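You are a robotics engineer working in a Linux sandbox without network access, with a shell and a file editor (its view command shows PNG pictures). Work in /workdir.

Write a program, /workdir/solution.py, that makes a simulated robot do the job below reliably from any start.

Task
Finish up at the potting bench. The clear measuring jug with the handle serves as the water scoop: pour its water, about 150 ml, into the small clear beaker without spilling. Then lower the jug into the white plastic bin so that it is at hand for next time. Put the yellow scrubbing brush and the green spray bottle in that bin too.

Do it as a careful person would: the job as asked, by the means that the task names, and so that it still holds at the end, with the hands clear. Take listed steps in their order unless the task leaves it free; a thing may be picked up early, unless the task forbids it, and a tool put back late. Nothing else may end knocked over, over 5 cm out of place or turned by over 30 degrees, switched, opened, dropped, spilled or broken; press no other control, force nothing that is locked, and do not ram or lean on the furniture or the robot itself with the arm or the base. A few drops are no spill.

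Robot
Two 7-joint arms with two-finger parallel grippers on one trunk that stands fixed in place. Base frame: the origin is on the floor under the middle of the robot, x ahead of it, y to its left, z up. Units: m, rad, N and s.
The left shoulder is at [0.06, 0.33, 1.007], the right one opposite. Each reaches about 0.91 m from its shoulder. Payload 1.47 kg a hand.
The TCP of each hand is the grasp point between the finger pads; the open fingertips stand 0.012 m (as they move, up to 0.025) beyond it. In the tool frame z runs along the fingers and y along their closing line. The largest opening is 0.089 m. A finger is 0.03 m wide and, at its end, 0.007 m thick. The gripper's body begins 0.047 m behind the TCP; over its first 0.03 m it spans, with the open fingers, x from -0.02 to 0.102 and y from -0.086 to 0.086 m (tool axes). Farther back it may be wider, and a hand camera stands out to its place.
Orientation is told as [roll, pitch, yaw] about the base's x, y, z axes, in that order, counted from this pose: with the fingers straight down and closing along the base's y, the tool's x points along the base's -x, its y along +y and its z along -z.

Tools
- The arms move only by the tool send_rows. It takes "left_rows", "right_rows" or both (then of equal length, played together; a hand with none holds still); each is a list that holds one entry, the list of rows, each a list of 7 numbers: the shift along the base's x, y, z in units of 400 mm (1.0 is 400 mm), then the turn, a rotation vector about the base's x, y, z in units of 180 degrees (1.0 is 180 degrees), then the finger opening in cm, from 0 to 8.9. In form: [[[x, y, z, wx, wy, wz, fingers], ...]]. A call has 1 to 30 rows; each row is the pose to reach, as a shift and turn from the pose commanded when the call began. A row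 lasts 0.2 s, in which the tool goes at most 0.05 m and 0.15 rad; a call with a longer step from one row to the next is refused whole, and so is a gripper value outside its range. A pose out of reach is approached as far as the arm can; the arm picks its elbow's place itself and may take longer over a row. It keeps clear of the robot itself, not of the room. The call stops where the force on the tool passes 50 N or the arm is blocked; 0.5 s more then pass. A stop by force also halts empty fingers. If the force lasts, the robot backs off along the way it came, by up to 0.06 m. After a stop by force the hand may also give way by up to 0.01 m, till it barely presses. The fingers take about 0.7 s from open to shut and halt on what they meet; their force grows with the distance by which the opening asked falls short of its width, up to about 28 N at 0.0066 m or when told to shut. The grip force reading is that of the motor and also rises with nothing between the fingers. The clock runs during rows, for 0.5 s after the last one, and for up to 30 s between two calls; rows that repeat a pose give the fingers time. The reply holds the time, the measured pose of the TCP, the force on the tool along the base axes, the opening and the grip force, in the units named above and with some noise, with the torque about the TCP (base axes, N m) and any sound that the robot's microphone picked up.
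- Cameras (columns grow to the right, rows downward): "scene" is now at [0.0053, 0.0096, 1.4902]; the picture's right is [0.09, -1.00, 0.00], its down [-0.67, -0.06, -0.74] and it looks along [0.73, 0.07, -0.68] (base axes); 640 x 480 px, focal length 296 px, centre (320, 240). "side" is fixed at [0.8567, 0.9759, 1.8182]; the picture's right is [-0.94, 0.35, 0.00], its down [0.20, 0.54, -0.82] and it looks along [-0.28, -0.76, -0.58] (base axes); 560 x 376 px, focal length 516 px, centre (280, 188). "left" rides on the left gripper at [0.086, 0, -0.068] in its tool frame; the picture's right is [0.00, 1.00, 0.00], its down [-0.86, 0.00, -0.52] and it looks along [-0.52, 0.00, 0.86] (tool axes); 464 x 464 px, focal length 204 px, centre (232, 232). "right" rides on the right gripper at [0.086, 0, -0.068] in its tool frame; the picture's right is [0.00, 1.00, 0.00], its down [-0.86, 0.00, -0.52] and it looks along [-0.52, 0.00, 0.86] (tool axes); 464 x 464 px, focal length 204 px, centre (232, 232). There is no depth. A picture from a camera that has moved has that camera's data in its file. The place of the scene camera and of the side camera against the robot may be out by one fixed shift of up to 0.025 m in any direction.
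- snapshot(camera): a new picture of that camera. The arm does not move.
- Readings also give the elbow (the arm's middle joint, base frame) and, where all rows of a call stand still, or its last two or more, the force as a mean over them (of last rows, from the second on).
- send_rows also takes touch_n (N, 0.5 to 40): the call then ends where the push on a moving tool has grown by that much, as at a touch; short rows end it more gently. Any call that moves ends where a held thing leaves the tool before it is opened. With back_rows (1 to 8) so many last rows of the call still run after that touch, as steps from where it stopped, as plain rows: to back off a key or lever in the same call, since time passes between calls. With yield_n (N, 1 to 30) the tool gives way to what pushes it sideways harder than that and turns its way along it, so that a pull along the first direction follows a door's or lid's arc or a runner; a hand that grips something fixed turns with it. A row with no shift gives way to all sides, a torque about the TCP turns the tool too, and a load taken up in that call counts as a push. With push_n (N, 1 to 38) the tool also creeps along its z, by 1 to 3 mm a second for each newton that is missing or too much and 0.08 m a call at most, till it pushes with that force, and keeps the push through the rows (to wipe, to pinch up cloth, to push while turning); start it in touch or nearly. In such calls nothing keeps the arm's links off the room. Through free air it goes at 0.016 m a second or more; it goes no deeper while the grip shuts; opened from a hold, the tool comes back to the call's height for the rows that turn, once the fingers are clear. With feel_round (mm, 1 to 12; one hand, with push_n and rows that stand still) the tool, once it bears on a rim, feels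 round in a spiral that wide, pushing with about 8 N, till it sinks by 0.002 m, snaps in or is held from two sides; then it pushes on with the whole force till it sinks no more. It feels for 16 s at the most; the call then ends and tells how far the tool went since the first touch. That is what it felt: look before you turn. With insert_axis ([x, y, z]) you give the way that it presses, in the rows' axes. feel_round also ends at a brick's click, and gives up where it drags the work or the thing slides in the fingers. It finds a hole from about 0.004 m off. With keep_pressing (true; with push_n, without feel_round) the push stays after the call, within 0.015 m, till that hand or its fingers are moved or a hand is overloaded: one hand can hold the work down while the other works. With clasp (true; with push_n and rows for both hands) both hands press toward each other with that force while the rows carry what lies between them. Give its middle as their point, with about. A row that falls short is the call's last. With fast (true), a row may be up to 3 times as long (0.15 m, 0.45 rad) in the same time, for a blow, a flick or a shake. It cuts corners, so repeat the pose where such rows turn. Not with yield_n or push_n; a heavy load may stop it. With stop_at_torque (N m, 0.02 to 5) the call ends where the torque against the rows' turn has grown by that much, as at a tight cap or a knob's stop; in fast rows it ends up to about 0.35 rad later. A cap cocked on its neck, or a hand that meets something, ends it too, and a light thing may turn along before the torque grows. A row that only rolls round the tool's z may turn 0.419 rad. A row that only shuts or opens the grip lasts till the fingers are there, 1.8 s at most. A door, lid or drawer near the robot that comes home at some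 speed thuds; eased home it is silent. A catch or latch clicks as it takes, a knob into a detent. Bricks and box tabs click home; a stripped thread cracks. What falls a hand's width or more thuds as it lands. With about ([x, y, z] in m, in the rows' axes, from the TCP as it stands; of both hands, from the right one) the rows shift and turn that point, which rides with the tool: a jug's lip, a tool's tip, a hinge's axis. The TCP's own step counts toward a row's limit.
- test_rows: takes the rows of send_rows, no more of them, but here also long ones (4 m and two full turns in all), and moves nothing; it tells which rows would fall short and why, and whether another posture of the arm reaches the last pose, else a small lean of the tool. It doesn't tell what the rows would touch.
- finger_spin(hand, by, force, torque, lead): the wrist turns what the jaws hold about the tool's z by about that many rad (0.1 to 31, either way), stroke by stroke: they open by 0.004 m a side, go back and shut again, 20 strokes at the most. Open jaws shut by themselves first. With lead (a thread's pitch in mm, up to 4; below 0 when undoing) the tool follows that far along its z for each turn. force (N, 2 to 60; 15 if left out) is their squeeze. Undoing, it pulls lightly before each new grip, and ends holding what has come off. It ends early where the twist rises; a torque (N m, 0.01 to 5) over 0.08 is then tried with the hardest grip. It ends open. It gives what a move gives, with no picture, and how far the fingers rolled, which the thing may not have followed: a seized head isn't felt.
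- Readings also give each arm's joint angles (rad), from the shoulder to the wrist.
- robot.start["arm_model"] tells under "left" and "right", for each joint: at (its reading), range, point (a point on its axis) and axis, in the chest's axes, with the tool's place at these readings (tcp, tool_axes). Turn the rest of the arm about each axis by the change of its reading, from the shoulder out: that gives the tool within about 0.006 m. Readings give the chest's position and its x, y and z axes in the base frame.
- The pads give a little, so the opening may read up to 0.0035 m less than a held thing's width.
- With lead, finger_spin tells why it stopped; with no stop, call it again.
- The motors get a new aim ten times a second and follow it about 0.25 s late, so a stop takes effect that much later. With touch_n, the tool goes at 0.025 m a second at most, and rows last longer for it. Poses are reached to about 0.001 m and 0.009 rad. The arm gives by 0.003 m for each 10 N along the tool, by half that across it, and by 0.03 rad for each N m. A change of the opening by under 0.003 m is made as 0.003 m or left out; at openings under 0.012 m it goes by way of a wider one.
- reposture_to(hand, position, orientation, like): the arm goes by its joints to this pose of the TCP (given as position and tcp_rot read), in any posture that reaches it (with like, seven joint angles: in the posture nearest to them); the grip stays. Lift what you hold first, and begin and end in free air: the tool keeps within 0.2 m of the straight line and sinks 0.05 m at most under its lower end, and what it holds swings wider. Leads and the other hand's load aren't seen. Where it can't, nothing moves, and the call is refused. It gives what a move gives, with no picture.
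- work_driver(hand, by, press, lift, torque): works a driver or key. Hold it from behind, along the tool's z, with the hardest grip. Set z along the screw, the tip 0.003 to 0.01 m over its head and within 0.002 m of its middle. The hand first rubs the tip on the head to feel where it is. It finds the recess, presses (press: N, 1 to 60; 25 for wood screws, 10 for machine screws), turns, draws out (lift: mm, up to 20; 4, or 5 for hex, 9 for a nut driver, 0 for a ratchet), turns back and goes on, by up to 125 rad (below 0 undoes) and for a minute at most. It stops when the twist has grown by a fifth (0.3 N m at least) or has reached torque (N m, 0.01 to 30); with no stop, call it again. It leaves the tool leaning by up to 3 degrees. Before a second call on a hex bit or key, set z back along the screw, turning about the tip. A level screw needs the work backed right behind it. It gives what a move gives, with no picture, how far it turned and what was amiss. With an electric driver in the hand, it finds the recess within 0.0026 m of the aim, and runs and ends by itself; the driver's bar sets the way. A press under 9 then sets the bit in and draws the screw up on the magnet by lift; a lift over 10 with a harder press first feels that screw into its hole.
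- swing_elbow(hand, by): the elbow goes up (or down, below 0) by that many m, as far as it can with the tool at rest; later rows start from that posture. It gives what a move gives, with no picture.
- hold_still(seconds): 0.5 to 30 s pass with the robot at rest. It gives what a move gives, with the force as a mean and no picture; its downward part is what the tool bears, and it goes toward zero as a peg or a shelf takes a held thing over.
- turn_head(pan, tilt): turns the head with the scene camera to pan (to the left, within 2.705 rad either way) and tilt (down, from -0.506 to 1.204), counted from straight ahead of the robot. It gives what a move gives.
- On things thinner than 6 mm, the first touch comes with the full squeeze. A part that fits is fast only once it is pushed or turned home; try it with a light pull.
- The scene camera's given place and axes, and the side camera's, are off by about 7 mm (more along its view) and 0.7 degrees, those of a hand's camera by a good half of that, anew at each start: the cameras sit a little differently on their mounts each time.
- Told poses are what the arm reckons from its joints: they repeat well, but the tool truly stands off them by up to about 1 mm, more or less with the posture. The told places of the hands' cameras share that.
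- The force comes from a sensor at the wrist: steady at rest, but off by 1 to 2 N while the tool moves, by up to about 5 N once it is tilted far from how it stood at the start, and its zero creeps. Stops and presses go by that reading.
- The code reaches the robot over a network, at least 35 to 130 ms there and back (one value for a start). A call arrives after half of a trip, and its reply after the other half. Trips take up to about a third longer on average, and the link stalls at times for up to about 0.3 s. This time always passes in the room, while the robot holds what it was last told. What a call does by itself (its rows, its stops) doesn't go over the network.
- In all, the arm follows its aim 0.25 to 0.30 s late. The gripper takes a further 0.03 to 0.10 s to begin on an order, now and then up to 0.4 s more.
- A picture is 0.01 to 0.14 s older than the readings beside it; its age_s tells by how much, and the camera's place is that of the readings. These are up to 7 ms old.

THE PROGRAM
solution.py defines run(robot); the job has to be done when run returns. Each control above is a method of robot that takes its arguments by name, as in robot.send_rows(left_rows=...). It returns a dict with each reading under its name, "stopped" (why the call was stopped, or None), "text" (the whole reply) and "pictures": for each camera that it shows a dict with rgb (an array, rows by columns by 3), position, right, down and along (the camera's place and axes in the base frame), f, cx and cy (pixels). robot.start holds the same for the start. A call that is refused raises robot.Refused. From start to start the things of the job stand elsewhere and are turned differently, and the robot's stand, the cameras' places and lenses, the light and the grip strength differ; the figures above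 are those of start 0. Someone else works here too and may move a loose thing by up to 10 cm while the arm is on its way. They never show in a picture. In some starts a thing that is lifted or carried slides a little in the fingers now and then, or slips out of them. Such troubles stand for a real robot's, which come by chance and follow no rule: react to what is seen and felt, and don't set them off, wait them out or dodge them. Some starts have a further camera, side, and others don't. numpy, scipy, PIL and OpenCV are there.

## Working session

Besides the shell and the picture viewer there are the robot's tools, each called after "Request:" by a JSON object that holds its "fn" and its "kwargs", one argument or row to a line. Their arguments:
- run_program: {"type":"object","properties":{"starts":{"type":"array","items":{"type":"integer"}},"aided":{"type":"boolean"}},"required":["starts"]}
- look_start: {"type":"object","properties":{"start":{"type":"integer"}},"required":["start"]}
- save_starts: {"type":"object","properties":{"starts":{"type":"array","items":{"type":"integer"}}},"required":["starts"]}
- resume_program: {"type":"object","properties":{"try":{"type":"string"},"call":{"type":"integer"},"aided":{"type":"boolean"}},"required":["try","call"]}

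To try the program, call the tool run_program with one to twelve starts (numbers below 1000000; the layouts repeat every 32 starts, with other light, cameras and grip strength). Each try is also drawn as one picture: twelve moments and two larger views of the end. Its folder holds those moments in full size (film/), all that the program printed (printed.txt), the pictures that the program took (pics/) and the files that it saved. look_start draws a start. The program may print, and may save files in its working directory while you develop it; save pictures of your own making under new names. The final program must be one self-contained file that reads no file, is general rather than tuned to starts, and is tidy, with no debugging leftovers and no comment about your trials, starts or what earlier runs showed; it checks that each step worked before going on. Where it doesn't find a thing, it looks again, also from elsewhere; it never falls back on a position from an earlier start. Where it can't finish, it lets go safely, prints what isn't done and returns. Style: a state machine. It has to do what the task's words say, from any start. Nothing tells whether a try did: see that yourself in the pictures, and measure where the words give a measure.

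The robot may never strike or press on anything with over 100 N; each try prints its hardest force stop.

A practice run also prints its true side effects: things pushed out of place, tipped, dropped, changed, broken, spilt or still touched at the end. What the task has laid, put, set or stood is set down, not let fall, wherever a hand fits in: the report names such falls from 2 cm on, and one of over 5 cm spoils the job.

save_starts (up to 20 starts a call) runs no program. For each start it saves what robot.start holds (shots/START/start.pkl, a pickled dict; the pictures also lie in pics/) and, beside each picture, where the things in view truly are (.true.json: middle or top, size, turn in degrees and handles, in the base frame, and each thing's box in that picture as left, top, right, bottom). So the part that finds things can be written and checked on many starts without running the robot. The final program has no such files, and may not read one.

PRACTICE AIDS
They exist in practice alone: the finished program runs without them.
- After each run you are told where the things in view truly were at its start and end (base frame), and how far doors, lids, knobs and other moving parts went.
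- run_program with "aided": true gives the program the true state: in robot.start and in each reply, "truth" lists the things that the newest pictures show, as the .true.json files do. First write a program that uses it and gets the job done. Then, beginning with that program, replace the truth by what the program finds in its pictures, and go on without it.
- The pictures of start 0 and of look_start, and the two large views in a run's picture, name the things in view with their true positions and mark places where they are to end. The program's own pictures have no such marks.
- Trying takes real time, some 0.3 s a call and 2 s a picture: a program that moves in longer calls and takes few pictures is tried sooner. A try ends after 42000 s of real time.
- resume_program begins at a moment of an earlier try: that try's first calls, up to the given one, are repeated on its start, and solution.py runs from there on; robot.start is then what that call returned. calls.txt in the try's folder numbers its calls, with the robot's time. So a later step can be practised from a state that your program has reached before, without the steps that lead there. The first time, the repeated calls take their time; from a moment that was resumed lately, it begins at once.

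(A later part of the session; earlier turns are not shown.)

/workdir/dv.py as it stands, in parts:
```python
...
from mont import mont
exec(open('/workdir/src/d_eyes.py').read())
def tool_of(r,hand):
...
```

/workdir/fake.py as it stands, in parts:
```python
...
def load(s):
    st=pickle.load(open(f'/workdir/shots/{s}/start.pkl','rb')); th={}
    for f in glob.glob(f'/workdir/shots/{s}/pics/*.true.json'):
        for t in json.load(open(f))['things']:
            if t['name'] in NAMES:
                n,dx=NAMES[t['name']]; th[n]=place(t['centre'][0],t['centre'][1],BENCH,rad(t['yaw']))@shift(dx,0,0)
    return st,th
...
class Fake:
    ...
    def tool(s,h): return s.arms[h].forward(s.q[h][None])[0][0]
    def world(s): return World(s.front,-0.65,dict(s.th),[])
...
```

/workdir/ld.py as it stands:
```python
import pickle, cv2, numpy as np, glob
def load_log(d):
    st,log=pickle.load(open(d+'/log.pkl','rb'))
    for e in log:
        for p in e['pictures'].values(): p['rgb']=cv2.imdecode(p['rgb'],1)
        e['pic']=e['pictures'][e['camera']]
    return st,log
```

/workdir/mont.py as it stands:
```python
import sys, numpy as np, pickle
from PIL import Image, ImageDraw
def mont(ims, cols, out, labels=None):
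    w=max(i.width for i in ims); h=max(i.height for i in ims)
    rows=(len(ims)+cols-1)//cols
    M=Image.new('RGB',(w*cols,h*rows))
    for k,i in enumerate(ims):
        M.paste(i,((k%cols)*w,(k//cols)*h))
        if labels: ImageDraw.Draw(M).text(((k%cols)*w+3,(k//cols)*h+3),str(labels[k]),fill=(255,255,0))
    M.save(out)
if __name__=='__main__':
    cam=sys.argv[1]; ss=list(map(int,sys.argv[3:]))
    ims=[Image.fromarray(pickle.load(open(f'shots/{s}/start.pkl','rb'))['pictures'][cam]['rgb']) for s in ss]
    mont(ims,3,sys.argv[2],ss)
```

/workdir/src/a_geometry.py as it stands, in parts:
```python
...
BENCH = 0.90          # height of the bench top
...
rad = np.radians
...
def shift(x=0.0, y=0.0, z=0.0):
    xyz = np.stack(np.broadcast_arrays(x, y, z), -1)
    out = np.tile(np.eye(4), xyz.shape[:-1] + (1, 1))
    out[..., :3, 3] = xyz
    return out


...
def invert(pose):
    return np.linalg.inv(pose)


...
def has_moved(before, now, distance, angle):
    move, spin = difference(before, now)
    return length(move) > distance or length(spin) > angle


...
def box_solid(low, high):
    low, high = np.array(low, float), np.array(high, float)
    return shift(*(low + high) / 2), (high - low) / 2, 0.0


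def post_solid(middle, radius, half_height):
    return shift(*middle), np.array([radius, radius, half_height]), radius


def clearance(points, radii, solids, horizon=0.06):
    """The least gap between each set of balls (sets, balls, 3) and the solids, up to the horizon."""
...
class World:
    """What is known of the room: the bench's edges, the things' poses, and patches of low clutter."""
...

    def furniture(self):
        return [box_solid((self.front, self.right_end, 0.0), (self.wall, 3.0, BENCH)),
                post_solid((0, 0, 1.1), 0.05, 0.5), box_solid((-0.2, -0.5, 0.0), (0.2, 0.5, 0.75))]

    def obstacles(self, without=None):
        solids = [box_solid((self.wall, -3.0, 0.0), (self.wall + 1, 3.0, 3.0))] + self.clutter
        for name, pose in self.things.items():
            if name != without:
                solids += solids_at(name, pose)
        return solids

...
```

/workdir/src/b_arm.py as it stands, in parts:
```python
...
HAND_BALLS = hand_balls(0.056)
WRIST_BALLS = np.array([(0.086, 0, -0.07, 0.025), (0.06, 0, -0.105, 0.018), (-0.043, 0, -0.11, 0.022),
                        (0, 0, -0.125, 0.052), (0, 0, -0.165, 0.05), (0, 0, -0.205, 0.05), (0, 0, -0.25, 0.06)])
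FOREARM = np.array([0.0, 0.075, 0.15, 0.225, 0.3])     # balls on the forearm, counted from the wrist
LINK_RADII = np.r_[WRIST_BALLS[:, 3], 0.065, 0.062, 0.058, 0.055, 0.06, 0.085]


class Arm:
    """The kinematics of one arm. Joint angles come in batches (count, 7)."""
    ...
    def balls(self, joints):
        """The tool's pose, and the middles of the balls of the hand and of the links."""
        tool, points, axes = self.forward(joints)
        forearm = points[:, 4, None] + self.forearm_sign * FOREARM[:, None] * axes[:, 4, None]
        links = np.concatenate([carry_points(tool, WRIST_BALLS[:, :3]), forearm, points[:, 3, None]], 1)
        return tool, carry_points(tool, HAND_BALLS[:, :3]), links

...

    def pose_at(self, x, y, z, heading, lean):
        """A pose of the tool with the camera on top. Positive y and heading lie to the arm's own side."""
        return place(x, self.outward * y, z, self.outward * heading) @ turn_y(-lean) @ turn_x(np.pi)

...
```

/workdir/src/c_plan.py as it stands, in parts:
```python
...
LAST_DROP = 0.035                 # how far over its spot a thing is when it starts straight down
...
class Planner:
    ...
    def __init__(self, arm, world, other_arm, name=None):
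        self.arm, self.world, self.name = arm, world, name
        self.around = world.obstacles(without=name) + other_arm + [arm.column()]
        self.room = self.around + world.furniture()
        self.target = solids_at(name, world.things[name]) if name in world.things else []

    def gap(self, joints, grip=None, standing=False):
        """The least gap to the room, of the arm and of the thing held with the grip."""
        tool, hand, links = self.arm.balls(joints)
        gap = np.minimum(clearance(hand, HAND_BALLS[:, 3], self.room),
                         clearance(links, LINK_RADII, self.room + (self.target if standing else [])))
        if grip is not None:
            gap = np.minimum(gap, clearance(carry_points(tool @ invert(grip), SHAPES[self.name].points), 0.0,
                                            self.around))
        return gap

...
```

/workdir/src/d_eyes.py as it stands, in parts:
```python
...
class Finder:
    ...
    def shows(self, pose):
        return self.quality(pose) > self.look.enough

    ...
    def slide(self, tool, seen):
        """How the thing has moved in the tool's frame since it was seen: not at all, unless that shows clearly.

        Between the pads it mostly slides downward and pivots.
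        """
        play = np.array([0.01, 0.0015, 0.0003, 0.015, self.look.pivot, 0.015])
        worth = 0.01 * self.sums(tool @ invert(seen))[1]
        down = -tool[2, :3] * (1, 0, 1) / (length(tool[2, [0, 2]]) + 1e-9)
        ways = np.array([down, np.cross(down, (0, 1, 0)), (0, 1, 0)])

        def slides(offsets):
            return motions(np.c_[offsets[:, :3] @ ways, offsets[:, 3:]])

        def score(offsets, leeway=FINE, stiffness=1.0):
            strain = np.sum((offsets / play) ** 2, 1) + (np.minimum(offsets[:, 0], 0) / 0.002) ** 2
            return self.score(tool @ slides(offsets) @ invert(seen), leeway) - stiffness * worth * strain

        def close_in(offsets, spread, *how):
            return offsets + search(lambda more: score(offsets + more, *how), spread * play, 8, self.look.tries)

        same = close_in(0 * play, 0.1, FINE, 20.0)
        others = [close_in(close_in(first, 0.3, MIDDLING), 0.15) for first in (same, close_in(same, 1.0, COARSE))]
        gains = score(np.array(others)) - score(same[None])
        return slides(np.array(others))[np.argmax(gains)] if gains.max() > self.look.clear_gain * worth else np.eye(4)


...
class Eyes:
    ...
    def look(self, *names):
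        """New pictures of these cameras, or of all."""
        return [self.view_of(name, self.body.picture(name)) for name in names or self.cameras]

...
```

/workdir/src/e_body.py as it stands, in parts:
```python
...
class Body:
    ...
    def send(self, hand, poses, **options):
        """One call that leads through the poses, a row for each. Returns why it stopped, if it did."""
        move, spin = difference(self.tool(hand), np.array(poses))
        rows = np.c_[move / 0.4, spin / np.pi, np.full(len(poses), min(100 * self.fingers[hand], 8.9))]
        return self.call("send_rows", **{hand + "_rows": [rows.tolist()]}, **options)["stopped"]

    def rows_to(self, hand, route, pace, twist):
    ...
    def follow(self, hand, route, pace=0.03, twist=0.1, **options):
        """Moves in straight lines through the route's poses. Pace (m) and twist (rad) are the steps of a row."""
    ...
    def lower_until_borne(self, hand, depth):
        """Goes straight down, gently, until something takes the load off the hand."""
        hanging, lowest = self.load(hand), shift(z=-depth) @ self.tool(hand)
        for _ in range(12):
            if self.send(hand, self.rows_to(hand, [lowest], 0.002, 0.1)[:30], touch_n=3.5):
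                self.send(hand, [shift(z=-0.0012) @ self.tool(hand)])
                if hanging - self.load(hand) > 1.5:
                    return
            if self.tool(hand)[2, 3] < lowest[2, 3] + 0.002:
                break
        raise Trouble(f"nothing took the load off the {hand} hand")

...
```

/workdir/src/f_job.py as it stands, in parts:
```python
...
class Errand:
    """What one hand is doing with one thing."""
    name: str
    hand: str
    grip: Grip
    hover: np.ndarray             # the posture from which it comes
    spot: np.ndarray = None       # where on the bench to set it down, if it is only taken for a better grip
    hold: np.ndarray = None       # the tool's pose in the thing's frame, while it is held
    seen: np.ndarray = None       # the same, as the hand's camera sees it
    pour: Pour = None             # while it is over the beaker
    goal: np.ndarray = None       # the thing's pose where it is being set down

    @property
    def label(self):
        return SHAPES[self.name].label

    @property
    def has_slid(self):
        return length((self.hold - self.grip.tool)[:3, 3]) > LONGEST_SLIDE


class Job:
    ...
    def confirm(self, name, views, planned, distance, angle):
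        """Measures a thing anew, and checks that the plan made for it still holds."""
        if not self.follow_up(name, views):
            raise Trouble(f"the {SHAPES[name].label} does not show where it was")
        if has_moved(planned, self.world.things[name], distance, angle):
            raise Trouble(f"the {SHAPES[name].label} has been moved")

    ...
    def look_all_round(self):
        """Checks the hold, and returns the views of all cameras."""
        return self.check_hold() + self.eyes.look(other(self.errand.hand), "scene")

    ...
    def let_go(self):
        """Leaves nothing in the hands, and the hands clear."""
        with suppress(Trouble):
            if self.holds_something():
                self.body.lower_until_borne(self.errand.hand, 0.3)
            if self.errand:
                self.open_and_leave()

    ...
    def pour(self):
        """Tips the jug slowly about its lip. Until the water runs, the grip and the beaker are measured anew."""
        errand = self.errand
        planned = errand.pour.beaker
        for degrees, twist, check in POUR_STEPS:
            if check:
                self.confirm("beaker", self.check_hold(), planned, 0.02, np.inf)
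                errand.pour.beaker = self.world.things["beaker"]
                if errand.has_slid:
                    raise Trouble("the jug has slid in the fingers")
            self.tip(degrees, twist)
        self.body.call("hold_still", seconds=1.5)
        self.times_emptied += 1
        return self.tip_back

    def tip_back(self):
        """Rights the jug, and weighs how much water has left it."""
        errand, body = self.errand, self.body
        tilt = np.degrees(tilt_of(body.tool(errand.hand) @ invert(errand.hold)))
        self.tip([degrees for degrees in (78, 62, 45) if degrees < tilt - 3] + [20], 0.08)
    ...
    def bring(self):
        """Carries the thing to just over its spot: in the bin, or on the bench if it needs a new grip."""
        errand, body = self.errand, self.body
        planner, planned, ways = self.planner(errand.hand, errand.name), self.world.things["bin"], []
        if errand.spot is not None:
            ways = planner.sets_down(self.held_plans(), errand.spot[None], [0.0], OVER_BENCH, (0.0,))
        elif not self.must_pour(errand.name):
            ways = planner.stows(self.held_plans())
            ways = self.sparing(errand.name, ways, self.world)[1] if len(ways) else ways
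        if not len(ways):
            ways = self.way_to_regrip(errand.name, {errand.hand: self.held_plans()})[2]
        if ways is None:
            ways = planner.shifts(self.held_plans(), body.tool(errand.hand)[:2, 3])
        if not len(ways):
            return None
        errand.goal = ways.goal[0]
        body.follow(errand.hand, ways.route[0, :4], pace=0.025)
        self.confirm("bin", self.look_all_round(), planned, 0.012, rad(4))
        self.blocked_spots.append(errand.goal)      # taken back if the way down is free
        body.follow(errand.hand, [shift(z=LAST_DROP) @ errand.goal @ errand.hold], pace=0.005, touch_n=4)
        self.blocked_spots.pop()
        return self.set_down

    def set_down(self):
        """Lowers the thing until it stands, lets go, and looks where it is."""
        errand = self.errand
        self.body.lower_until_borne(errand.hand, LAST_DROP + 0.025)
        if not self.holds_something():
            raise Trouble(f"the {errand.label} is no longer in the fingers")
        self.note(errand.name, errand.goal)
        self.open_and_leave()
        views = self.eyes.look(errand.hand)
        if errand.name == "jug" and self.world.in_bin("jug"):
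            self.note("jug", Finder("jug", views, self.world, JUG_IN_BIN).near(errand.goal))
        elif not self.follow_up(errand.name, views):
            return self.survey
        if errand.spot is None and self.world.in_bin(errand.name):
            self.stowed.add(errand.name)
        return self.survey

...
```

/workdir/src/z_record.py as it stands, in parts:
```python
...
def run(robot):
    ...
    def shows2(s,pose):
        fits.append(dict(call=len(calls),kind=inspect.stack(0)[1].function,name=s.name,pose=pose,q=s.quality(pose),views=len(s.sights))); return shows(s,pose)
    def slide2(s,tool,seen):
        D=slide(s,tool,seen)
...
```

View /workdir/runs/015_start31/film.png

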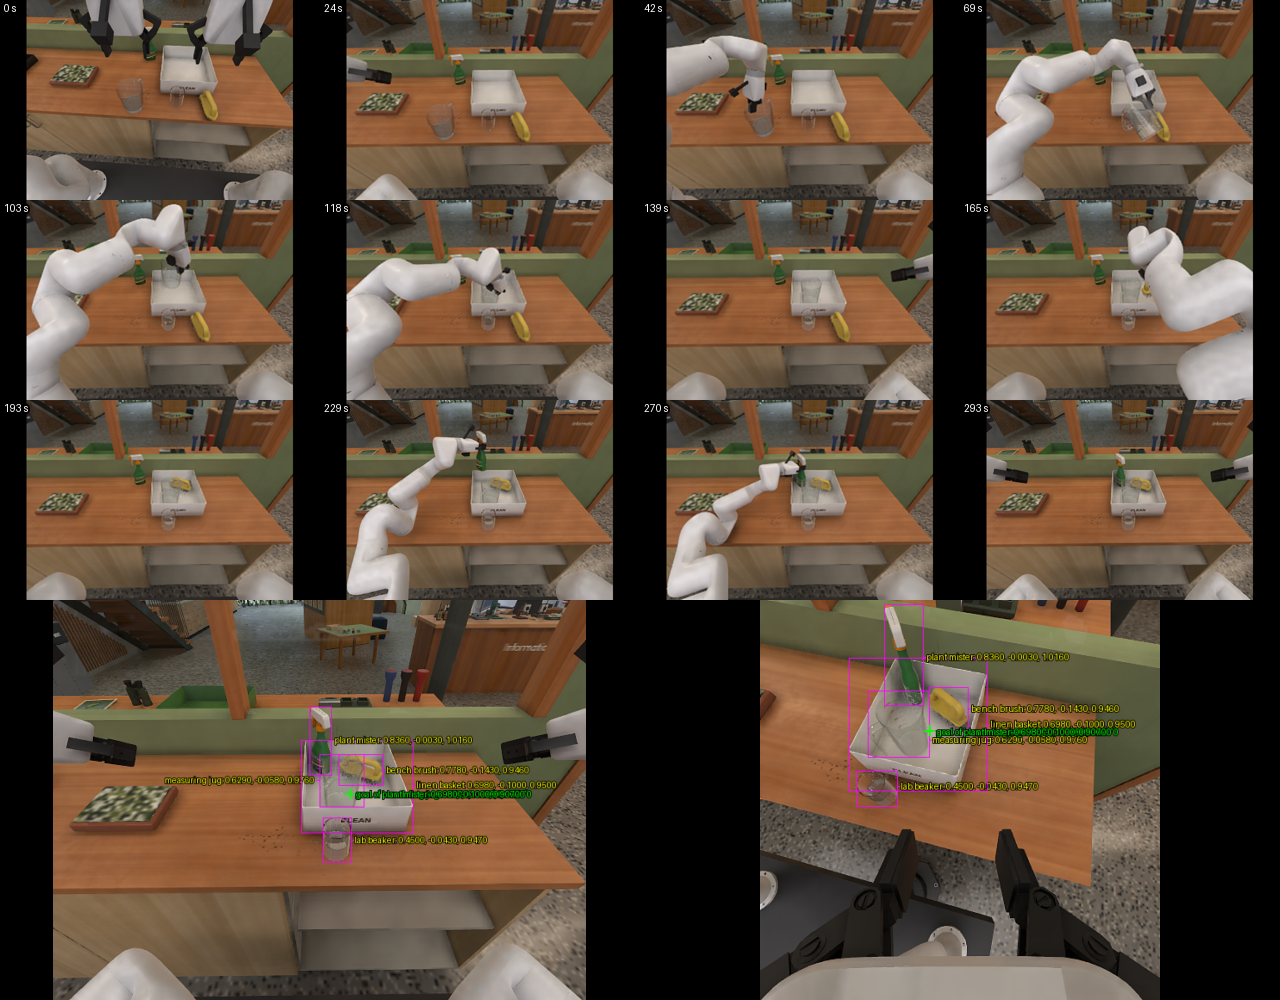

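```bash
cd /workdir && cat > tj.py <<'EOF'
from rv import *
d,a,b,h=sys.argv[1],int(sys.argv[2]),int(sys.argv[3]),sys.argv[4]
calls=pickle.load(open(f'runs/{d}/calls.pkl','rb')); st,_=pickle.load(open(f'runs/{d}/log.pkl','rb')); arm=Arm(st,h)
np.set_printoptions(precision=2)
for i,c in enumerate(calls[a-1:b],a):
    r=c['reply']; tg=[t for t in c['tags'] if t not in('call','send','g','run','picture','look','follow')][:1]
    if c['name']=='snapshot': continue
    q=np.array(r[h+'_joint angles']); w=World(**c['world']); _,hand,links=arm.balls(q[None])
    rows=c['args'].get(h+'_rows')
    print(i,c['name'][:4],tg[0][:8],rows and len(rows[0]),r['time_s'],np.array(r[h+'_position']),q,'elb',np.array(r[h+'_elbow']),'gap',round(1000*float(clearance(links,LINK_RADII,w.furniture()[:1],1)[0])),'F',np.round(r[h+'_contact_force']),(r['stopped'] or '')[:50])
EOF
OMP_NUM_THREADS=1 python3 tj.py 015_start31 92 149 left
```

```text
93 repo swing None 203.2 [0.33 0.3  1.29] [-1.02 -1.17  0.14  2.17  0.9   1.65 -0.87] elb [-0.07  0.11  1.17] gap 406 F [-0. -0. -0.] 
94 send set_fing 1 204.0 [0.33 0.3  1.29] [-1.02 -1.17  0.14  2.17  0.9   1.65 -0.87] elb [-0.07  0.11  1.17] gap 406 F [-0. -0. -0.] 
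95 hold set_fing None 205.1 [0.33 0.3  1.29] [-1.02 -1.17  0.14  2.17  0.9   1.65 -0.87] elb [-0.07  0.11  1.17] gap 406 F [-0. -0. -0.] 
96 repo swing None 209.8 [0.74 0.09 1.08] [ 0.06  0.57  0.71  1.56 -1.86  1.27  1.94] elb [0.25 0.28 1.23] gap 141 F [-1. -0. -0.] 
98 send approach 4 211.7 [0.8  0.12 1.07] [ 0.07  0.73  0.65  1.36 -1.93  1.18  1.89] elb [0.28 0.28 1.2 ] gap 124 F [-1. -0. -0.] 
100 send take 14 215.6 [0.85 0.14 1.05] [ 0.1   0.89  0.6   1.11 -1.96  1.12  1.8 ] elb [0.31 0.28 1.16] gap 113 F [-1. -0.  0.] 
101 hold load None 217.2 [0.85 0.14 1.05] [ 0.1   0.89  0.6   1.11 -1.96  1.12  1.8 ] elb [0.31 0.28 1.16] gap 113 F [-1. -0. -0.] 
102 send set_fing 1 218.3 [0.85 0.14 1.05] [ 0.1   0.89  0.6   1.11 -1.96  1.12  1.8 ] elb [0.31 0.28 1.16] gap 113 F [-1. -1. -0.] 
103 hold set_fing None 219.4 [0.85 0.14 1.05] [ 0.1   0.89  0.6   1.11 -1.96  1.12  1.8 ] elb [0.31 0.28 1.16] gap 113 F [-1. -1. -0.] 
105 send take 4 221.1 [0.85 0.14 1.08] [ 0.1   0.88  0.61  1.07 -1.93  1.11  1.75] elb [0.31 0.28 1.16] gap 138 F [-1. -0. -6.] 
106 hold load None 222.7 [0.85 0.14 1.08] [ 0.1   0.87  0.61  1.08 -1.93  1.12  1.75] elb [0.31 0.28 1.16] gap 138 F [-1. -0. -6.] 
108 send bring 20 228.5 [ 0.82 -0.01  1.2 ] [-0.22  1.31  1.68  0.92 -0.93  0.51 -0.49] elb [0.35 0.34 1.09] gap 104 F [-1. -0. -5.] 
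112 send bring 21 234.7 [ 0.82 -0.01  1.09] [-0.32  1.46  1.61  1.13 -1.02  0.33 -0.48] elb [0.35 0.37 1.04] gap 57 F [-1. -0. -5.] 
113 hold load None 236.3 [ 0.82 -0.01  1.09] [-0.32  1.46  1.61  1.13 -1.02  0.33 -0.48] elb [0.35 0.37 1.04] gap 57 F [-1. -0. -5.] 
114 send lower_un 30 241.3 [ 0.82 -0.01  1.06] [-0.34  1.5   1.58  1.17 -1.03  0.27 -0.51] elb [0.35 0.38 1.03] gap 43 F [-1.  0. -6.] stopped in row 23 (left hand): the arm was blocked
115 send lower_un 1 242.2 [ 0.82 -0.01  1.06] [-0.34  1.5   1.58  1.17 -1.03  0.27 -0.51] elb [0.35 0.38 1.03] gap 44 F [-1. -0. -5.] 
116 hold load None 243.8 [ 0.82 -0.01  1.06] [-0.34  1.5   1.58  1.17 -1.03  0.27 -0.51] elb [0.35 0.38 1.03] gap 44 F [-1. -0. -5.] 
117 send lower_un 14 245.8 [ 0.82 -0.01  1.06] [-0.34  1.5   1.58  1.17 -1.02  0.27 -0.52] elb [0.35 0.38 1.03] gap 44 F [-1. -0. -6.] stopped in row 8 (left hand): the arm was blocked 
118 send lower_un 1 246.6 [ 0.82 -0.01  1.06] [-0.34  1.5   1.58  1.17 -1.02  0.27 -0.53] elb [0.35 0.38 1.03] gap 44 F [-1. -0. -5.] 
119 hold load None 248.2 [ 0.82 -0.01  1.06] [-0.34  1.5   1.58  1.17 -1.02  0.27 -0.53] elb [0.35 0.38 1.03] gap 44 F [-1. -0. -5.] 
120 send lower_un 14 250.1 [ 0.82 -0.01  1.06] [-0.34  1.5   1.58  1.18 -1.01  0.26 -0.54] elb [0.35 0.38 1.03] gap 44 F [-1. -0. -5.] stopped in row 7 (left hand): the arm was blocked 
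121 send lower_un 1 250.9 [ 0.82 -0.01  1.06] [-0.34  1.5   1.58  1.18 -1.01  0.26 -0.54] elb [0.35 0.38 1.03] gap 44 F [-1. -0. -5.] 
122 hold load None 252.5 [ 0.82 -0.01  1.06] [-0.34  1.5   1.58  1.18 -1.01  0.26 -0.54] elb [0.35 0.38 1.03] gap 44 F [-1. -0. -5.] 
123 send lower_un 15 254.5 [ 0.81 -0.01  1.06] [-0.34  1.5   1.57  1.19 -1.01  0.24 -0.54] elb [0.35 0.38 1.03] gap 44 F [-1. -0. -6.] stopped in row 8 (left hand): the arm was blocked 
124 send lower_un 1 255.3 [ 0.81 -0.02  1.06] [-0.34  1.5   1.57  1.19 -1.01  0.24 -0.54] elb [0.35 0.38 1.03] gap 44 F [-0. -0. -5.] 
125 hold load None 256.9 [ 0.81 -0.01  1.06] [-0.34  1.5   1.57  1.19 -1.01  0.24 -0.54] elb [0.35 0.38 1.03] gap 44 F [-1. -0. -5.] 
126 send lower_un 15 258.6 [ 0.81 -0.01  1.06] [-0.34  1.5   1.57  1.19 -1.01  0.24 -0.55] elb [0.35 0.38 1.03] gap 43 F [-0. -0. -5.] stopped in row 6 (left hand): the arm was blocked 
127 send lower_un 1 259.4 [ 0.81 -0.01  1.06] [-0.34  1.5   1.57  1.19 -1.01  0.24 -0.55] elb [0.35 0.38 1.03] gap 44 F [-1. -0. -6.] 
128 hold load None 261.0 [ 0.81 -0.01  1.06] [-0.35  1.5   1.57  1.19 -1.01  0.24 -0.55] elb [0.35 0.38 1.03] gap 44 F [-1. -0. -6.] 
129 send lower_un 15 262.8 [ 0.82 -0.01  1.06] [-0.34  1.5   1.57  1.18 -1.    0.24 -0.56] elb [0.35 0.38 1.03] gap 44 F [-1. -0. -5.] stopped in row 7 (left hand): the arm was blocked 
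130 send lower_un 1 263.6 [ 0.82 -0.01  1.06] [-0.35  1.5   1.57  1.19 -1.    0.24 -0.56] elb [0.35 0.38 1.03] gap 44 F [-1. -0. -5.] 
131 hold load None 265.2 [ 0.82 -0.01  1.06] [-0.35  1.5   1.57  1.19 -1.    0.24 -0.56] elb [0.35 0.38 1.03] gap 44 F [-1. -0. -5.] 
132 send lower_un 15 267.2 [ 0.82 -0.01  1.06] [-0.34  1.5   1.56  1.18 -0.99  0.24 -0.56] elb [0.35 0.38 1.03] gap 44 F [-1. -0. -4.] stopped in row 8 (left hand): the arm was blocked 
133 send lower_un 1 268.2 [ 0.82 -0.01  1.06] [-0.35  1.5   1.56  1.18 -0.99  0.24 -0.56] elb [0.35 0.38 1.03] gap 44 F [-0. -0. -4.] 
134 hold load None 269.8 [ 0.82 -0.01  1.06] [-0.35  1.5   1.56  1.18 -0.99  0.24 -0.56] elb [0.35 0.38 1.03] gap 44 F [-0. -0. -4.] 
135 send lower_un 14 271.7 [ 0.82 -0.01  1.06] [-0.35  1.5   1.56  1.18 -0.98  0.24 -0.57] elb [0.35 0.38 1.03] gap 44 F [-0. -0. -2.] stopped in row 7 (left hand): the arm was blocked 
136 send lower_un 1 272.5 [ 0.82 -0.01  1.06] [-0.35  1.5   1.56  1.18 -0.98  0.24 -0.57] elb [0.35 0.38 1.03] gap 43 F [-0. -1. -3.] 
137 hold load None 274.1 [ 0.82 -0.01  1.06] [-0.35  1.5   1.56  1.18 -0.98  0.24 -0.57] elb [0.35 0.38 1.03] gap 43 F [-0. -0. -2.] 
138 send set_fing 1 275.1 [ 0.82 -0.01  1.06] [-0.35  1.5   1.56  1.18 -0.98  0.24 -0.57] elb [0.35 0.38 1.03] gap 43 F [ 0.  0. -0.] 
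139 hold set_fing None 276.2 [ 0.82 -0.01  1.06] [-0.35  1.5   1.56  1.18 -0.98  0.24 -0.57] elb [0.35 0.38 1.03] gap 43 F [ 0.  0. -0.] 
140 send draw_bac 9 279.4 [0.74 0.1  1.08] [-0.81  1.41  1.57  1.7  -1.01  0.17 -0.45] elb [0.3  0.5  1.05] gap 78 F [-1. -0.  0.] 
142 repo swing None 282.0 [0.7  0.05 1.21] [-0.82  0.95  1.56  1.71 -0.97  0.17 -0.48] elb [0.26 0.47 1.18] gap 206 F [-1. -0. -0.] 
143 repo swing None 286.2 [0.21 0.48 1.39] [-0.84 -0.75 -0.42  1.71  0.78  1.86 -1.58] elb [-0.07  0.22  1.25] gap 458 F [-0. -0. -0.] 
144 repo swing None 287.4 [0.3  0.58 1.28] [-0.84 -0.34 -0.42  1.71  0.78  1.87 -1.58] elb [0.01 0.31 1.3 ] gap 416 F [-1.  0.  0.] 
145 send go_to_lo 7 290.2 [0.33 0.3  1.29] [-1.01 -1.17  0.15  2.17  0.9   1.64 -0.87] elb [-0.07  0.11  1.17] gap 407 F [-1. -0. -0.] 
146 send go_to_lo None 292.2 [0.33 0.3  1.29] [-1.01 -1.17  0.15  2.17  0.9   1.64 -0.87] elb [-0.07  0.11  1.17] gap 407 F [-0. -0. -0.] 
```

```bash
cd /workdir && OMP_NUM_THREADS=1 python3 tj.py 015_start4 8 45 left; ls runs/015_start31/film
```

```text
9 repo swing None 20.0 [0.33 0.3  1.29] [-1.01 -1.16  0.15  2.17  0.91  1.65 -0.87] elb [-0.07  0.12  1.17] gap 442 F [ 0.  0. -0.] 
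10 send set_fing 1 21.2 [0.33 0.3  1.29] [-1.01 -1.16  0.15  2.17  0.91  1.65 -0.87] elb [-0.07  0.12  1.17] gap 442 F [ 0.  0. -0.] 
11 hold set_fing None 22.3 [0.33 0.3  1.29] [-1.01 -1.16  0.15  2.17  0.91  1.65 -0.87] elb [-0.07  0.12  1.17] gap 442 F [ 0.  0. -0.] 
12 repo swing None 25.1 [0.61 0.19 1.15] [-0.24  0.66  0.54  0.77  0.3   1.92 -1.85] elb [0.28 0.36 1.21] gap 249 F [ 0. -0. -0.] 
14 send approach 4 26.9 [0.59 0.16 1.08] [-0.32  0.45  0.53  1.28  0.37  1.61 -1.95] elb [0.23 0.36 1.25] gap 224 F [ 0. -0.  0.] 
16 send take 14 30.7 [0.59 0.14 1.03] [-0.31  0.44  0.54  1.45  0.38  1.46 -2.02] elb [0.23 0.35 1.25] gap 168 F [ 0. -0.  0.] 
17 hold load None 32.3 [0.59 0.14 1.03] [-0.31  0.44  0.54  1.45  0.38  1.46 -2.02] elb [0.23 0.35 1.25] gap 168 F [ 0. -0.  0.] 
18 send set_fing 1 33.6 [0.58 0.14 1.03] [-0.31  0.45  0.54  1.44  0.37  1.47 -2.01] elb [0.23 0.35 1.25] gap 168 F [-1.  1.  0.] 
19 hold set_fing None 34.6 [0.58 0.14 1.03] [-0.31  0.45  0.54  1.44  0.38  1.47 -2.01] elb [0.23 0.35 1.25] gap 169 F [-1.  1. -0.] 
21 send take 4 36.3 [0.58 0.14 1.05] [-0.31  0.44  0.55  1.39  0.38  1.52 -1.99] elb [0.23 0.35 1.25] gap 193 F [ 0. -0. -4.] 
22 hold load None 37.9 [0.58 0.14 1.05] [-0.31  0.43  0.55  1.39  0.38  1.52 -1.99] elb [0.22 0.35 1.25] gap 194 F [ 0. -0. -3.] 
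24 send bring_to 16 42.5 [0.49 0.06 1.09] [-0.22  0.01  0.65  1.73  0.29  1.33 -1.86] elb [0.11 0.31 1.3 ] gap 249 F [ 0. -0. -3.] 
25 hold load None 44.1 [0.49 0.06 1.09] [-0.22  0.01  0.65  1.73  0.29  1.33 -1.86] elb [0.11 0.31 1.3 ] gap 250 F [ 0. -0. -3.] 
27 send tip 10 47.4 [0.47 0.04 1.07] [-0.14 -0.13  0.78  1.91 -0.07  1.13 -1.61] elb [0.06 0.29 1.3 ] gap 198 F [ 0. -0. -3.] 
29 send tip 12 50.9 [0.45 0.02 1.07] [-0.12 -0.13  0.94  1.95 -0.42  1.14 -1.33] elb [0.06 0.29 1.3 ] gap 164 F [ 0.  0. -3.] 
31 send tip 16 55.2 [0.44 0.02 1.07] [-0.12 -0.12  1.01  1.96 -0.57  1.19 -1.21] elb [0.06 0.28 1.3 ] gap 152 F [ 0.  0. -3.] 
32 send tip 15 58.9 [0.44 0.01 1.07] [-0.11 -0.07  1.09  1.94 -0.72  1.28 -1.1 ] elb [0.07 0.28 1.3 ] gap 143 F [ 0.  0. -3.] 
33 send tip 27 64.9 [0.43 0.   1.07] [ 0.03  0.13  1.17  1.9  -1.03  1.56 -0.9 ] elb [0.12 0.28 1.3 ] gap 126 F [ 0.  0. -2.] 
34 send tip 11 67.7 [ 0.42 -0.01  1.07] [ 0.24  0.28  1.11  1.88 -1.26  1.82 -0.8 ] elb [0.15 0.26 1.28] gap 108 F [ 0.  0. -2.] 
35 hold pour None 69.8 [ 0.42 -0.01  1.07] [ 0.24  0.28  1.11  1.88 -1.25  1.82 -0.8 ] elb [0.15 0.26 1.28] gap 108 F [ 0.  0. -2.] 
36 send tip 19 74.2 [0.49 0.06 1.09] [-0.18  0.01  0.63  1.73  0.27  1.33 -1.84] elb [0.11 0.31 1.3 ] gap 250 F [-0.  0. -2.] 
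37 hold load None 75.8 [0.49 0.06 1.09] [-0.18  0.01  0.63  1.73  0.27  1.33 -1.84] elb [0.11 0.31 1.3 ] gap 250 F [ 0.  0. -2.] 
39 send bring 19 82.0 [ 0.61 -0.18  1.17] [ 0.59  0.64  0.33  0.83 -0.25  1.09 -0.03] elb [0.23 0.2  1.21] gap 268 F [ 0. -0. -2.] 
43 send bring 22 87.5 [ 0.63 -0.21  1.09] [ 0.72  1.06  0.27  0.28 -0.27  1.28 -0.07] elb [0.26 0.13 1.11] gap 160 F [-0. -0. -2.] 
44 send bring 8 89.5 [ 0.63 -0.21  1.08] [ 0.7   1.01  0.27  0.38 -0.27  1.24 -0.06] elb [0.26 0.14 1.12] gap 172 F [ 0. -0. -2.] 
45 hold recover None 91.1 [ 0.63 -0.21  1.08] [ 0.7   1.01  0.27  0.38 -0.27  1.24 -0.06] elb [0.26 0.14 1.12] gap 172 F [ 0. -0. -2.] 
00_0s.png
01_24s.png
02_42s.png
03_69s.png
04_103s.png
05_118s.png
06_139s.png
07_165s.png
08_193s.png
09_229s.png
10_270s.png
11_293s.png
```

```bash
cd /workdir && OMP_NUM_THREADS=1 python3 tj.py 015_start5 136 200 left | cut -c1-150 | grep -v hold; python3 - <<'EOF'
import pickle,numpy as np
for d,cs in (('015_start5',(142,144,149,152,160,171,173,178,181,183,194)),):
    c=pickle.load(open(f'runs/{d}/calls.pkl','rb'))
    for k in cs:
        print(k,c[k-1]['name'],[ {a:b for a,b in t.items() if a in('centre','yaw','tilt')} for t in c[k-1]['reply']['truth'] if t['name']=='plant mister'])
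f=pickle.load(open('runs/015_start4/fits.pkl','rb'))
print([(x['call'],round(x['q'],2)) for x in f if x['kind']=='hold'])
import glob
for d in sorted(glob.glob('runs/015*')):
    f=pickle.load(open(d+'/fits.pkl','rb')); print(d,[(x['call'],float(round(x['q'],2))) for x in f if x['kind']=='hold' and x['name']=='jug'])
EOF
```

```text
138 repo swing None 270.3 [0.3  0.58 1.28] [-0.85 -0.35 -0.41  1.71  0.78  1.87 -1.58] elb [0.01 0.3  1.3 ] gap 404 F [ 0.  0. -0.] 
139 send set_fing None 271.2 [0.3  0.58 1.28] [-0.85 -0.35 -0.42  1.71  0.78  1.87 -1.58] elb [0.01 0.3  1.3 ] gap 404 F [0. 0. 0.] 
141 repo swing None 277.1 [0.3  0.58 1.28] [-0.85 -0.35 -0.41  1.72  0.78  1.87 -1.58] elb [0.01 0.3  1.3 ] gap 403 F [ 0. -0.  0.] 
143 send approach None 278.9 [0.3  0.58 1.28] [-0.85 -0.35 -0.41  1.72  0.78  1.87 -1.58] elb [0.01 0.3  1.3 ] gap 404 F [0. 0. 0.] 
145 send take None 282.6 [0.3  0.58 1.28] [-0.85 -0.35 -0.41  1.72  0.78  1.87 -1.58] elb [0.01 0.3  1.3 ] gap 403 F [0. 0. 1.] 
147 send set_fing None 285.5 [0.3  0.58 1.28] [-0.85 -0.35 -0.41  1.72  0.78  1.87 -1.58] elb [0.01 0.3  1.3 ] gap 403 F [0. 0. 1.] 
150 send take None 288.3 [0.3  0.58 1.28] [-0.85 -0.35 -0.41  1.72  0.78  1.87 -1.58] elb [0.01 0.3  1.3 ] gap 403 F [0. 0. 0.] 
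154 send lower_un None 294.5 [0.3  0.58 1.28] [-0.85 -0.35 -0.41  1.72  0.78  1.87 -1.58] elb [0.01 0.3  1.3 ] gap 403 F [0. 0. 1.] stopped in row 9 (
155 send lower_un None 295.3 [0.3  0.58 1.28] [-0.85 -0.35 -0.41  1.72  0.78  1.87 -1.58] elb [0.01 0.3  1.3 ] gap 403 F [0. 0. 0.] 
157 send set_fing None 298.1 [0.3  0.58 1.28] [-0.85 -0.35 -0.41  1.72  0.78  1.87 -1.58] elb [0.01 0.3  1.3 ] gap 403 F [0. 0. 1.] 
159 send draw_bac None 301.7 [0.3  0.58 1.28] [-0.85 -0.35 -0.41  1.72  0.78  1.87 -1.58] elb [0.01 0.3  1.3 ] gap 403 F [0. 0. 0.] 
161 repo swing None 307.5 [0.3  0.58 1.28] [-0.85 -0.35 -0.41  1.72  0.78  1.87 -1.58] elb [0.01 0.3  1.3 ] gap 403 F [0. 0. 0.] 
162 send go_to_lo 7 310.3 [0.33 0.3  1.29] [-1.02 -1.16  0.14  2.17  0.9   1.65 -0.87] elb [-0.07  0.12  1.17] gap 370 F [ 0.  0. -0.] 
163 send go_to_lo None 312.6 [0.33 0.3  1.29] [-1.02 -1.16  0.14  2.17  0.9   1.65 -0.87] elb [-0.07  0.12  1.17] gap 370 F [ 0. -0.  0.] 
167 repo swing None 318.4 [0.3  0.58 1.28] [-0.85 -0.35 -0.41  1.72  0.79  1.87 -1.58] elb [0.01 0.3  1.3 ] gap 403 F [ 0. -0.  0.] 
168 send set_fing None 319.2 [0.3  0.58 1.28] [-0.85 -0.35 -0.41  1.72  0.79  1.87 -1.58] elb [0.01 0.3  1.3 ] gap 403 F [ 0. -0.  0.] 
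170 repo swing None 324.5 [0.3  0.58 1.28] [-0.85 -0.35 -0.41  1.72  0.79  1.87 -1.58] elb [0.01 0.3  1.3 ] gap 404 F [ 0. -0.  0.] 
172 send approach None 326.4 [0.3  0.58 1.28] [-0.85 -0.35 -0.41  1.72  0.79  1.87 -1.58] elb [0.01 0.3  1.3 ] gap 403 F [0. 0. 0.] 
174 send take None 330.3 [0.3  0.58 1.28] [-0.85 -0.35 -0.41  1.72  0.79  1.87 -1.58] elb [0.01 0.3  1.3 ] gap 403 F [0. 0. 0.] 
176 send set_fing None 333.1 [0.3  0.58 1.28] [-0.85 -0.35 -0.41  1.72  0.79  1.87 -1.58] elb [0.01 0.3  1.3 ] gap 403 F [ 0. -0. -0.] 
179 send take None 336.0 [0.3  0.58 1.28] [-0.85 -0.35 -0.41  1.72  0.79  1.87 -1.58] elb [0.01 0.3  1.3 ] gap 403 F [ 0. -0.  0.] 
182 send bring None 342.6 [0.3  0.58 1.28] [-0.85 -0.35 -0.41  1.72  0.79  1.87 -1.58] elb [0.01 0.3  1.3 ] gap 403 F [ 0. -0.  0.] 
186 send bring None 348.7 [0.3  0.58 1.28] [-0.85 -0.35 -0.42  1.72  0.79  1.87 -1.58] elb [0.01 0.3  1.3 ] gap 403 F [ 0. -0.  0.] 
188 send lower_un None 354.9 [0.3  0.58 1.28] [-0.85 -0.35 -0.42  1.72  0.79  1.87 -1.58] elb [0.01 0.3  1.3 ] gap 403 F [ 0. -0.  0.] stopped in row 
189 send lower_un None 355.7 [0.3  0.58 1.28] [-0.85 -0.35 -0.42  1.72  0.79  1.87 -1.58] elb [0.01 0.3  1.3 ] gap 403 F [ 0. -0.  0.] 
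191 send set_fing None 358.9 [0.3  0.58 1.28] [-0.85 -0.35 -0.42  1.72  0.79  1.87 -1.58] elb [0.01 0.3  1.3 ] gap 403 F [0. 0. 0.] 
193 send draw_bac None 362.5 [0.3  0.58 1.28] [-0.85 -0.35 -0.42  1.72  0.79  1.87 -1.58] elb [0.01 0.3  1.3 ] gap 404 F [ 0. -0.  0.] 
195 repo swing None 368.6 [0.3  0.58 1.28] [-0.85 -0.35 -0.42  1.72  0.79  1.87 -1.58] elb [0.01 0.3  1.3 ] gap 403 F [ 0. -0.  0.] 
196 send go_to_lo 7 371.4 [0.33 0.3  1.29] [-1.01 -1.17  0.14  2.17  0.9   1.65 -0.87] elb [-0.06  0.11  1.17] gap 371 F [0. 0. 0.] 
197 send go_to_lo None 374.2 [0.33 0.3  1.29] [-1.01 -1.17  0.14  2.17  0.9   1.65 -0.87] elb [-0.06  0.11  1.17] gap 371 F [0. 0. 0.] 
142 snapshot [{'centre': [0.841, -0.033, 1.012], 'yaw': 143.0, 'tilt': 0}]
144 snapshot [{'centre': [0.841, -0.033, 1.012], 'yaw': 143.0, 'tilt': 0}]
149 snapshot [{'centre': [0.841, -0.034, 1.012], 'yaw': 143.0, 'tilt': 0}]
152 snapshot [{'centre': [0.832, -0.031, 1.024], 'yaw': 143.0, 'tilt': 8}]
160 snapshot [{'centre': [0.816, -0.026, 1.012], 'yaw': 146.0, 'tilt': 0}]
171 snapshot [{'centre': [0.816, -0.026, 1.012], 'yaw': 146.0, 'tilt': 0}]
173 snapshot [{'centre': [0.816, -0.026, 1.012], 'yaw': 146.0, 'tilt': 0}]
178 snapshot [{'centre': [0.815, -0.026, 1.012], 'yaw': 146.0, 'tilt': 0}]
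181 snapshot [{'centre': [0.816, -0.027, 1.037], 'yaw': 146.0, 'tilt': 0}]
183 snapshot [{'centre': [0.772, -0.296, 1.151], 'yaw': 147.0, 'tilt': 0}]
194 snapshot [{'centre': [0.772, -0.297, 1.016], 'yaw': 147.0, 'tilt': 0}]
[(23, np.float64(0.56)), (26, np.float64(0.41)), (28, np.float64(0.43)), (30, np.float64(0.49)), (38, np.float64(0.45)), (40, np.float64(0.22)), (46, np.float64(0.14))]
runs/015_start1 [(23, 0.78), (26, 0.29), (28, 0.23), (30, 0.22), (37, 0.44), (39, -0.02)]
runs/015_start11 [(23, 0.75), (26, 0.68), (28, 0.62), (30, 0.66), (38, 0.76), (40, 0.37)]
runs/015_start17 [(23, 0.75), (27, 0.71), (29, 0.58), (31, 0.5), (38, 0.66), (40, 0.43)]
runs/015_start2 [(23, 0.73), (26, 0.41), (28, 0.45), (30, 0.37), (37, 0.38), (39, 0.25)]
runs/015_start3 [(23, 0.57), (26, 0.35), (28, 0.35), (30, 0.37), (38, 0.3), (40, 0.18)]
runs/015_start31 [(23, 0.46), (27, 0.23), (29, 0.33), (31, 0.12), (38, 0.46), (40, 0.18)]
runs/015_start4 [(23, 0.56), (26, 0.41), (28, 0.43), (30, 0.49), (38, 0.45), (40, 0.22), (46, 0.14)]
runs/015_start5 [(23, 0.69), (27, 0.7), (29, 0.72), (33, 0.68), (37, 0.45), (69, 0.76), (72, 0.67), (74, 0.5), (76, 0.45), (83, 0.59), (85, 0.33)]
runs/015_start6 [(23, 0.74), (27, 0.44), (29, 0.37), (31, 0.38), (38, 0.37), (40, 0.17)]
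runs/015_start7 [(23, 0.79), (26, 0.44), (28, 0.53), (30, 0.61), (38, 0.57), (40, 0.14)]
runs/015_start8 [(23, 0.74), (26, 0.67), (28, 0.52), (30, 0.5), (37, 0.65), (39, 0.41)]
runs/015_start9 [(23, 0.74), (26, 0.59), (28, 0.64), (30, 0.57), (37, 0.62), (39, 0.16)]
```

View /workdir/runs/015_start31/film/10_270s.png

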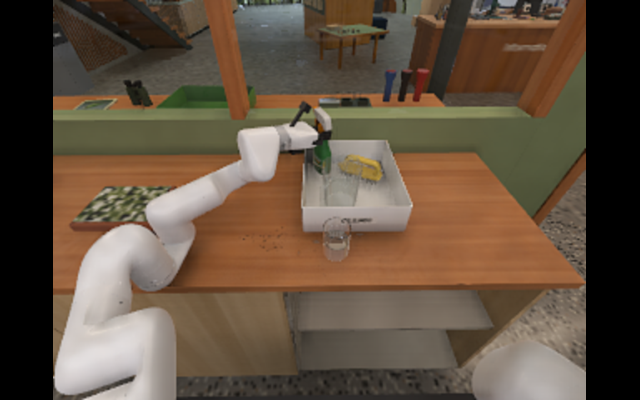

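```bash
cd /workdir && cat > sub.py <<'EOF'
def sub(p,*pairs):
    p='/workdir/'+p; s=open(p).read()
    for a,b in pairs:
        if isinstance(a,tuple): a=s[s.index(a[0]):s.index(a[1],s.index(a[0]))]
        assert a in s,(p,a); s=s.replace(a,b)
    open(p,'w').write(s)
EOF
python3 - <<'EOF'
from sub import sub
sub('src/b_arm.py',("LINK_RADII = np.r_[WRIST_BALLS[:, 3], 0.065, 0.062, 0.058, 0.055, 0.06, 0.085]\n","LINK_RADII = np.r_[WRIST_BALLS[:, 3], 0.065, 0.062, 0.058, 0.055, 0.06, 0.085]\nELBOW_REACH = 0.14                                     # of its housing, which stands out to the side\n"))
sub('src/a_geometry.py',(("    def furniture(self):","    def obstacles("),'''    def bench(self):
        return box_solid((self.front, self.right_end, 0.0), (self.wall, 3.0, BENCH))

'''))
sub('src/b_arm.py',("    def pose_at(",'''    def trunk(self):
        return [post_solid((0, 0, 1.1), 0.05, 0.5), box_solid((-0.2, -0.5, 0.0), (0.2, 0.5, 0.75))]

    def pose_at('''))
sub('src/c_plan.py',
("        self.room = self.around + world.furniture()\n","        self.room = self.around + [world.bench()] + arm.trunk()\n        self.elbow_room = world.obstacles(without=name) + [world.bench()]\n"),
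('''        gap = np.minimum(clearance(hand, HAND_BALLS[:, 3], self.room),
                         clearance(links, LINK_RADII, self.room + (self.target if standing else [])))
''','''        gap = np.min([clearance(hand, HAND_BALLS[:, 3], self.room),
                      clearance(links, LINK_RADII, self.room + (self.target if standing else [])),
                      clearance(links[:, -1:], ELBOW_REACH, self.elbow_room)], 0)
'''))
sub('src/e_body.py',(('''            if self.send(hand, self.rows_to(hand, [lowest]''','''                self.send(hand, [shift(z=-0.0012)'''),'''            stopped = self.send(hand, self.rows_to(hand, [lowest], 0.002, 0.1)[:30], touch_n=3.5)
            if stopped and "blocked" in stopped:
                break
            if stopped:
'''))
sub('src/d_eyes.py',("        return slides(np.array(others))[np.argmax(gains)] if gains.max() > self.look.clear_gain * worth else np.eye(4)\n",
'''        best = slides(np.array(others))[np.argmax(gains)]
        is_clear = gains.max() > self.look.clear_gain * worth and self.shows(tool @ best @ invert(seen))
        return best if is_clear else np.eye(4)
'''))
sub('src/f_job.py',
("    goal: np.ndarray = None       # the thing's pose where it is being set down\n","    goal: np.ndarray = None       # the thing's pose where it is being set down\n    over: np.ndarray = None       # the tool's pose high over that, once it has started down\n"),
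(('''        if not len(ways):
            return None
''','    def set_down(self):'),'''        if not len(ways):
            self.let_go()
            return self.survey
        errand.goal, hold = ways.goal[0], errand.hold
        body.follow(errand.hand, ways.route[0, :4], pace=0.025)
        self.confirm("bin", self.look_all_round(), planned, 0.012, rad(4))
        if has_moved(hold, errand.hold, 0.004, rad(2)):
            return self.bring
        errand.over = body.tool(errand.hand)
        body.follow(errand.hand, [shift(z=LAST_DROP) @ errand.goal @ errand.hold], pace=0.005, touch_n=4)
        return self.set_down

'''),
('''                return self.tip_back
            views''','''                return self.tip_back
            if errand.over is not None:
                way_back, errand.over = errand.over, None
                self.blocked_spots.append(errand.goal)
                self.body.follow(errand.hand, [way_back], pace=0.01)
            views'''))
sub('src/z_record.py',("        fits.append(dict(call=len(calls),kind=inspect","        if inspect.stack(0)[1].function!='slide': fits.append(dict(call=len(calls),kind=inspect"),("views=len(s.sights))); return shows(s,pose)","views=len(s.sights)))\n        return shows(s,pose)"))
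sub('tj.py',("w.furniture()[:1]","[w.bench()]"))
EOF
./build.sh && export OMP_NUM_THREADS=1 && (timeout 560 python3 fake.py 0 31 $(seq 0 14) > v/f0a.txt & timeout 560 python3 fake.py 0 $(seq 15 30) > v/f0b.txt; wait); cat v/f0a.txt v/f0b.txt | cut -c1-200
```

```text
1891 ../solution.py
31 OK [1, 1, 1] [] [] 2.5/14(15s) 3.2/10(6s) 3.4/3(0s) calls 86 rows 508 pics 40 39s
0 OK [1, 1, 1] [] [] 1.3/7(1s) 2.2/5(1s) 1.6/2(0s) calls 88 rows 495 pics 40 13s
1 OK [1, 1, 1] [] [] 1.1/7(1s) 3.3/6(1s) 1.8/2(0s) calls 86 rows 487 pics 40 12s
2 OK [1, 1, 1] [] [] 2.4/8(2s) 1.5/5(1s) 3.0/3(0s) calls 86 rows 479 pics 40 10s
3 OK [1, 1, 1] [] [] 1.3/6(2s) 1.5/4(1s) 1.2/1(0s) calls 85 rows 458 pics 40 13s
4 OK [1, 1, 1] [] [] 2.0/11(1s) 5.1/8(1s) 1.9/2(0s) calls 85 rows 491 pics 40 6s
5 OK [1, 1, 1] [] [] 1.2/11(4s) 3.8/10(6s) 4.8/5(0s) calls 87 rows 494 pics 40 29s
6 OK [1, 1, 1] [] [] 1.9/11(2s) 2.7/8(2s) 2.0/2(0s) calls 86 rows 480 pics 40 20s
7 OK [1, 1, 1] [] [] 1.3/11(6s) 4.2/9(1s) 4.4/4(0s) calls 85 rows 479 pics 40 15s
8 OK [1, 1, 1] [] [] 4.6/11(3s) 2.6/6(1s) 2.5/2(0s) calls 88 rows 510 pics 40 11s
9 OK [1, 1, 1] [] [] 1.2/5(2s) 1.2/3(1s) 1.3/1(0s) calls 85 rows 462 pics 40 15s
10 OK [2, 1, 1] [] [] 1.3/5(3s) 1.7/4(1s) 1.1/1(0s) calls 108 rows 534 pics 51 22s
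11 OK [1, 1, 1] [] [] 1.9/9(1s) 3.1/6(1s) 1.8/2(0s) calls 87 rows 473 pics 40 7s
12 OK [1, 1, 1] [] [] 1.8/7(3s) 2.1/5(2s) 1.7/2(0s) calls 88 rows 523 pics 40 21s
13 OK [1, 1, 1] [] [] 1.3/9(2s) 2.8/8(1s) 1.3/1(0s) calls 87 rows 477 pics 40 16s
14 OK [1, 1, 1] [] [] 1.4/6(2s) 1.2/4(1s) 2.0/2(0s) calls 86 rows 484 pics 40 15s
15 OK [1, 1, 1] [] [] 1.4/8(3s) 1.6/6(2s) 1.1/1(0s) calls 85 rows 492 pics 40 14s
16 OK [1, 1, 1] [] [] 1.3/11(6s) 3.9/9(1s) 1.4/1(0s) calls 86 rows 485 pics 40 15s
17 OK [1, 1, 1] [] [] 1.1/9(2s) 2.2/5(1s) 1.3/1(0s) calls 85 rows 482 pics 40 15s
18 OK [1, 1, 1] [] [] 1.2/9(2s) 3.7/8(1s) 2.7/3(0s) calls 84 rows 471 pics 40 11s
19 OK [1, 1, 1] [] [] 1.2/8(5s) 1.6/7(7s) 1.6/2(0s) calls 88 rows 513 pics 40 37s
20 OK [1, 1, 1] [] [] 1.1/5(3s) 1.1/4(1s) 1.3/1(0s) calls 84 rows 465 pics 40 16s
21 OK [1, 1, 1] [] [] 1.6/11(2s) 6.3/9(2s) 1.5/2(0s) calls 85 rows 495 pics 40 11s
22 OK [1, 1, 1] [] [] 1.5/5(2s) 1.2/4(1s) 1.4/1(0s) calls 85 rows 466 pics 40 11s
23 OK [1, 1, 1] [] [] 2.5/8(2s) 1.2/6(1s) 3.5/4(0s) calls 87 rows 512 pics 40 14s
24 OK [1, 1, 1] [] [] 1.5/7(2s) 3.1/5(1s) 1.2/1(0s) calls 85 rows 493 pics 40 17s
25 OK [1, 1, 1] [] [] 1.1/7(2s) 1.8/6(1s) 1.7/2(0s) calls 87 rows 504 pics 40 14s
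26 OK [1, 1, 1] [] [] 2.9/11(3s) 1.2/5(1s) 1.9/2(0s) calls 87 rows 496 pics 40 13s
27 OK [1, 1, 1] [] [] 1.7/7(3s) 1.2/5(1s) 1.7/2(0s) calls 86 rows 484 pics 40 12s
28 OK [1, 1, 1] [] [] 1.2/7(2s) 1.2/6(0s) 3.6/4(0s) calls 87 rows 503 pics 40 11s
29 OK [1, 1, 1] [] [] 1.1/9(2s) 5.4/7(1s) 1.2/1(0s) calls 84 rows 475 pics 40 13s
30 OK [1, 1, 1] [] [] 1.8/12(43s) 2.0/10(10s) 4.2/4(0s) calls 84 rows 475 pics 40 72s
```

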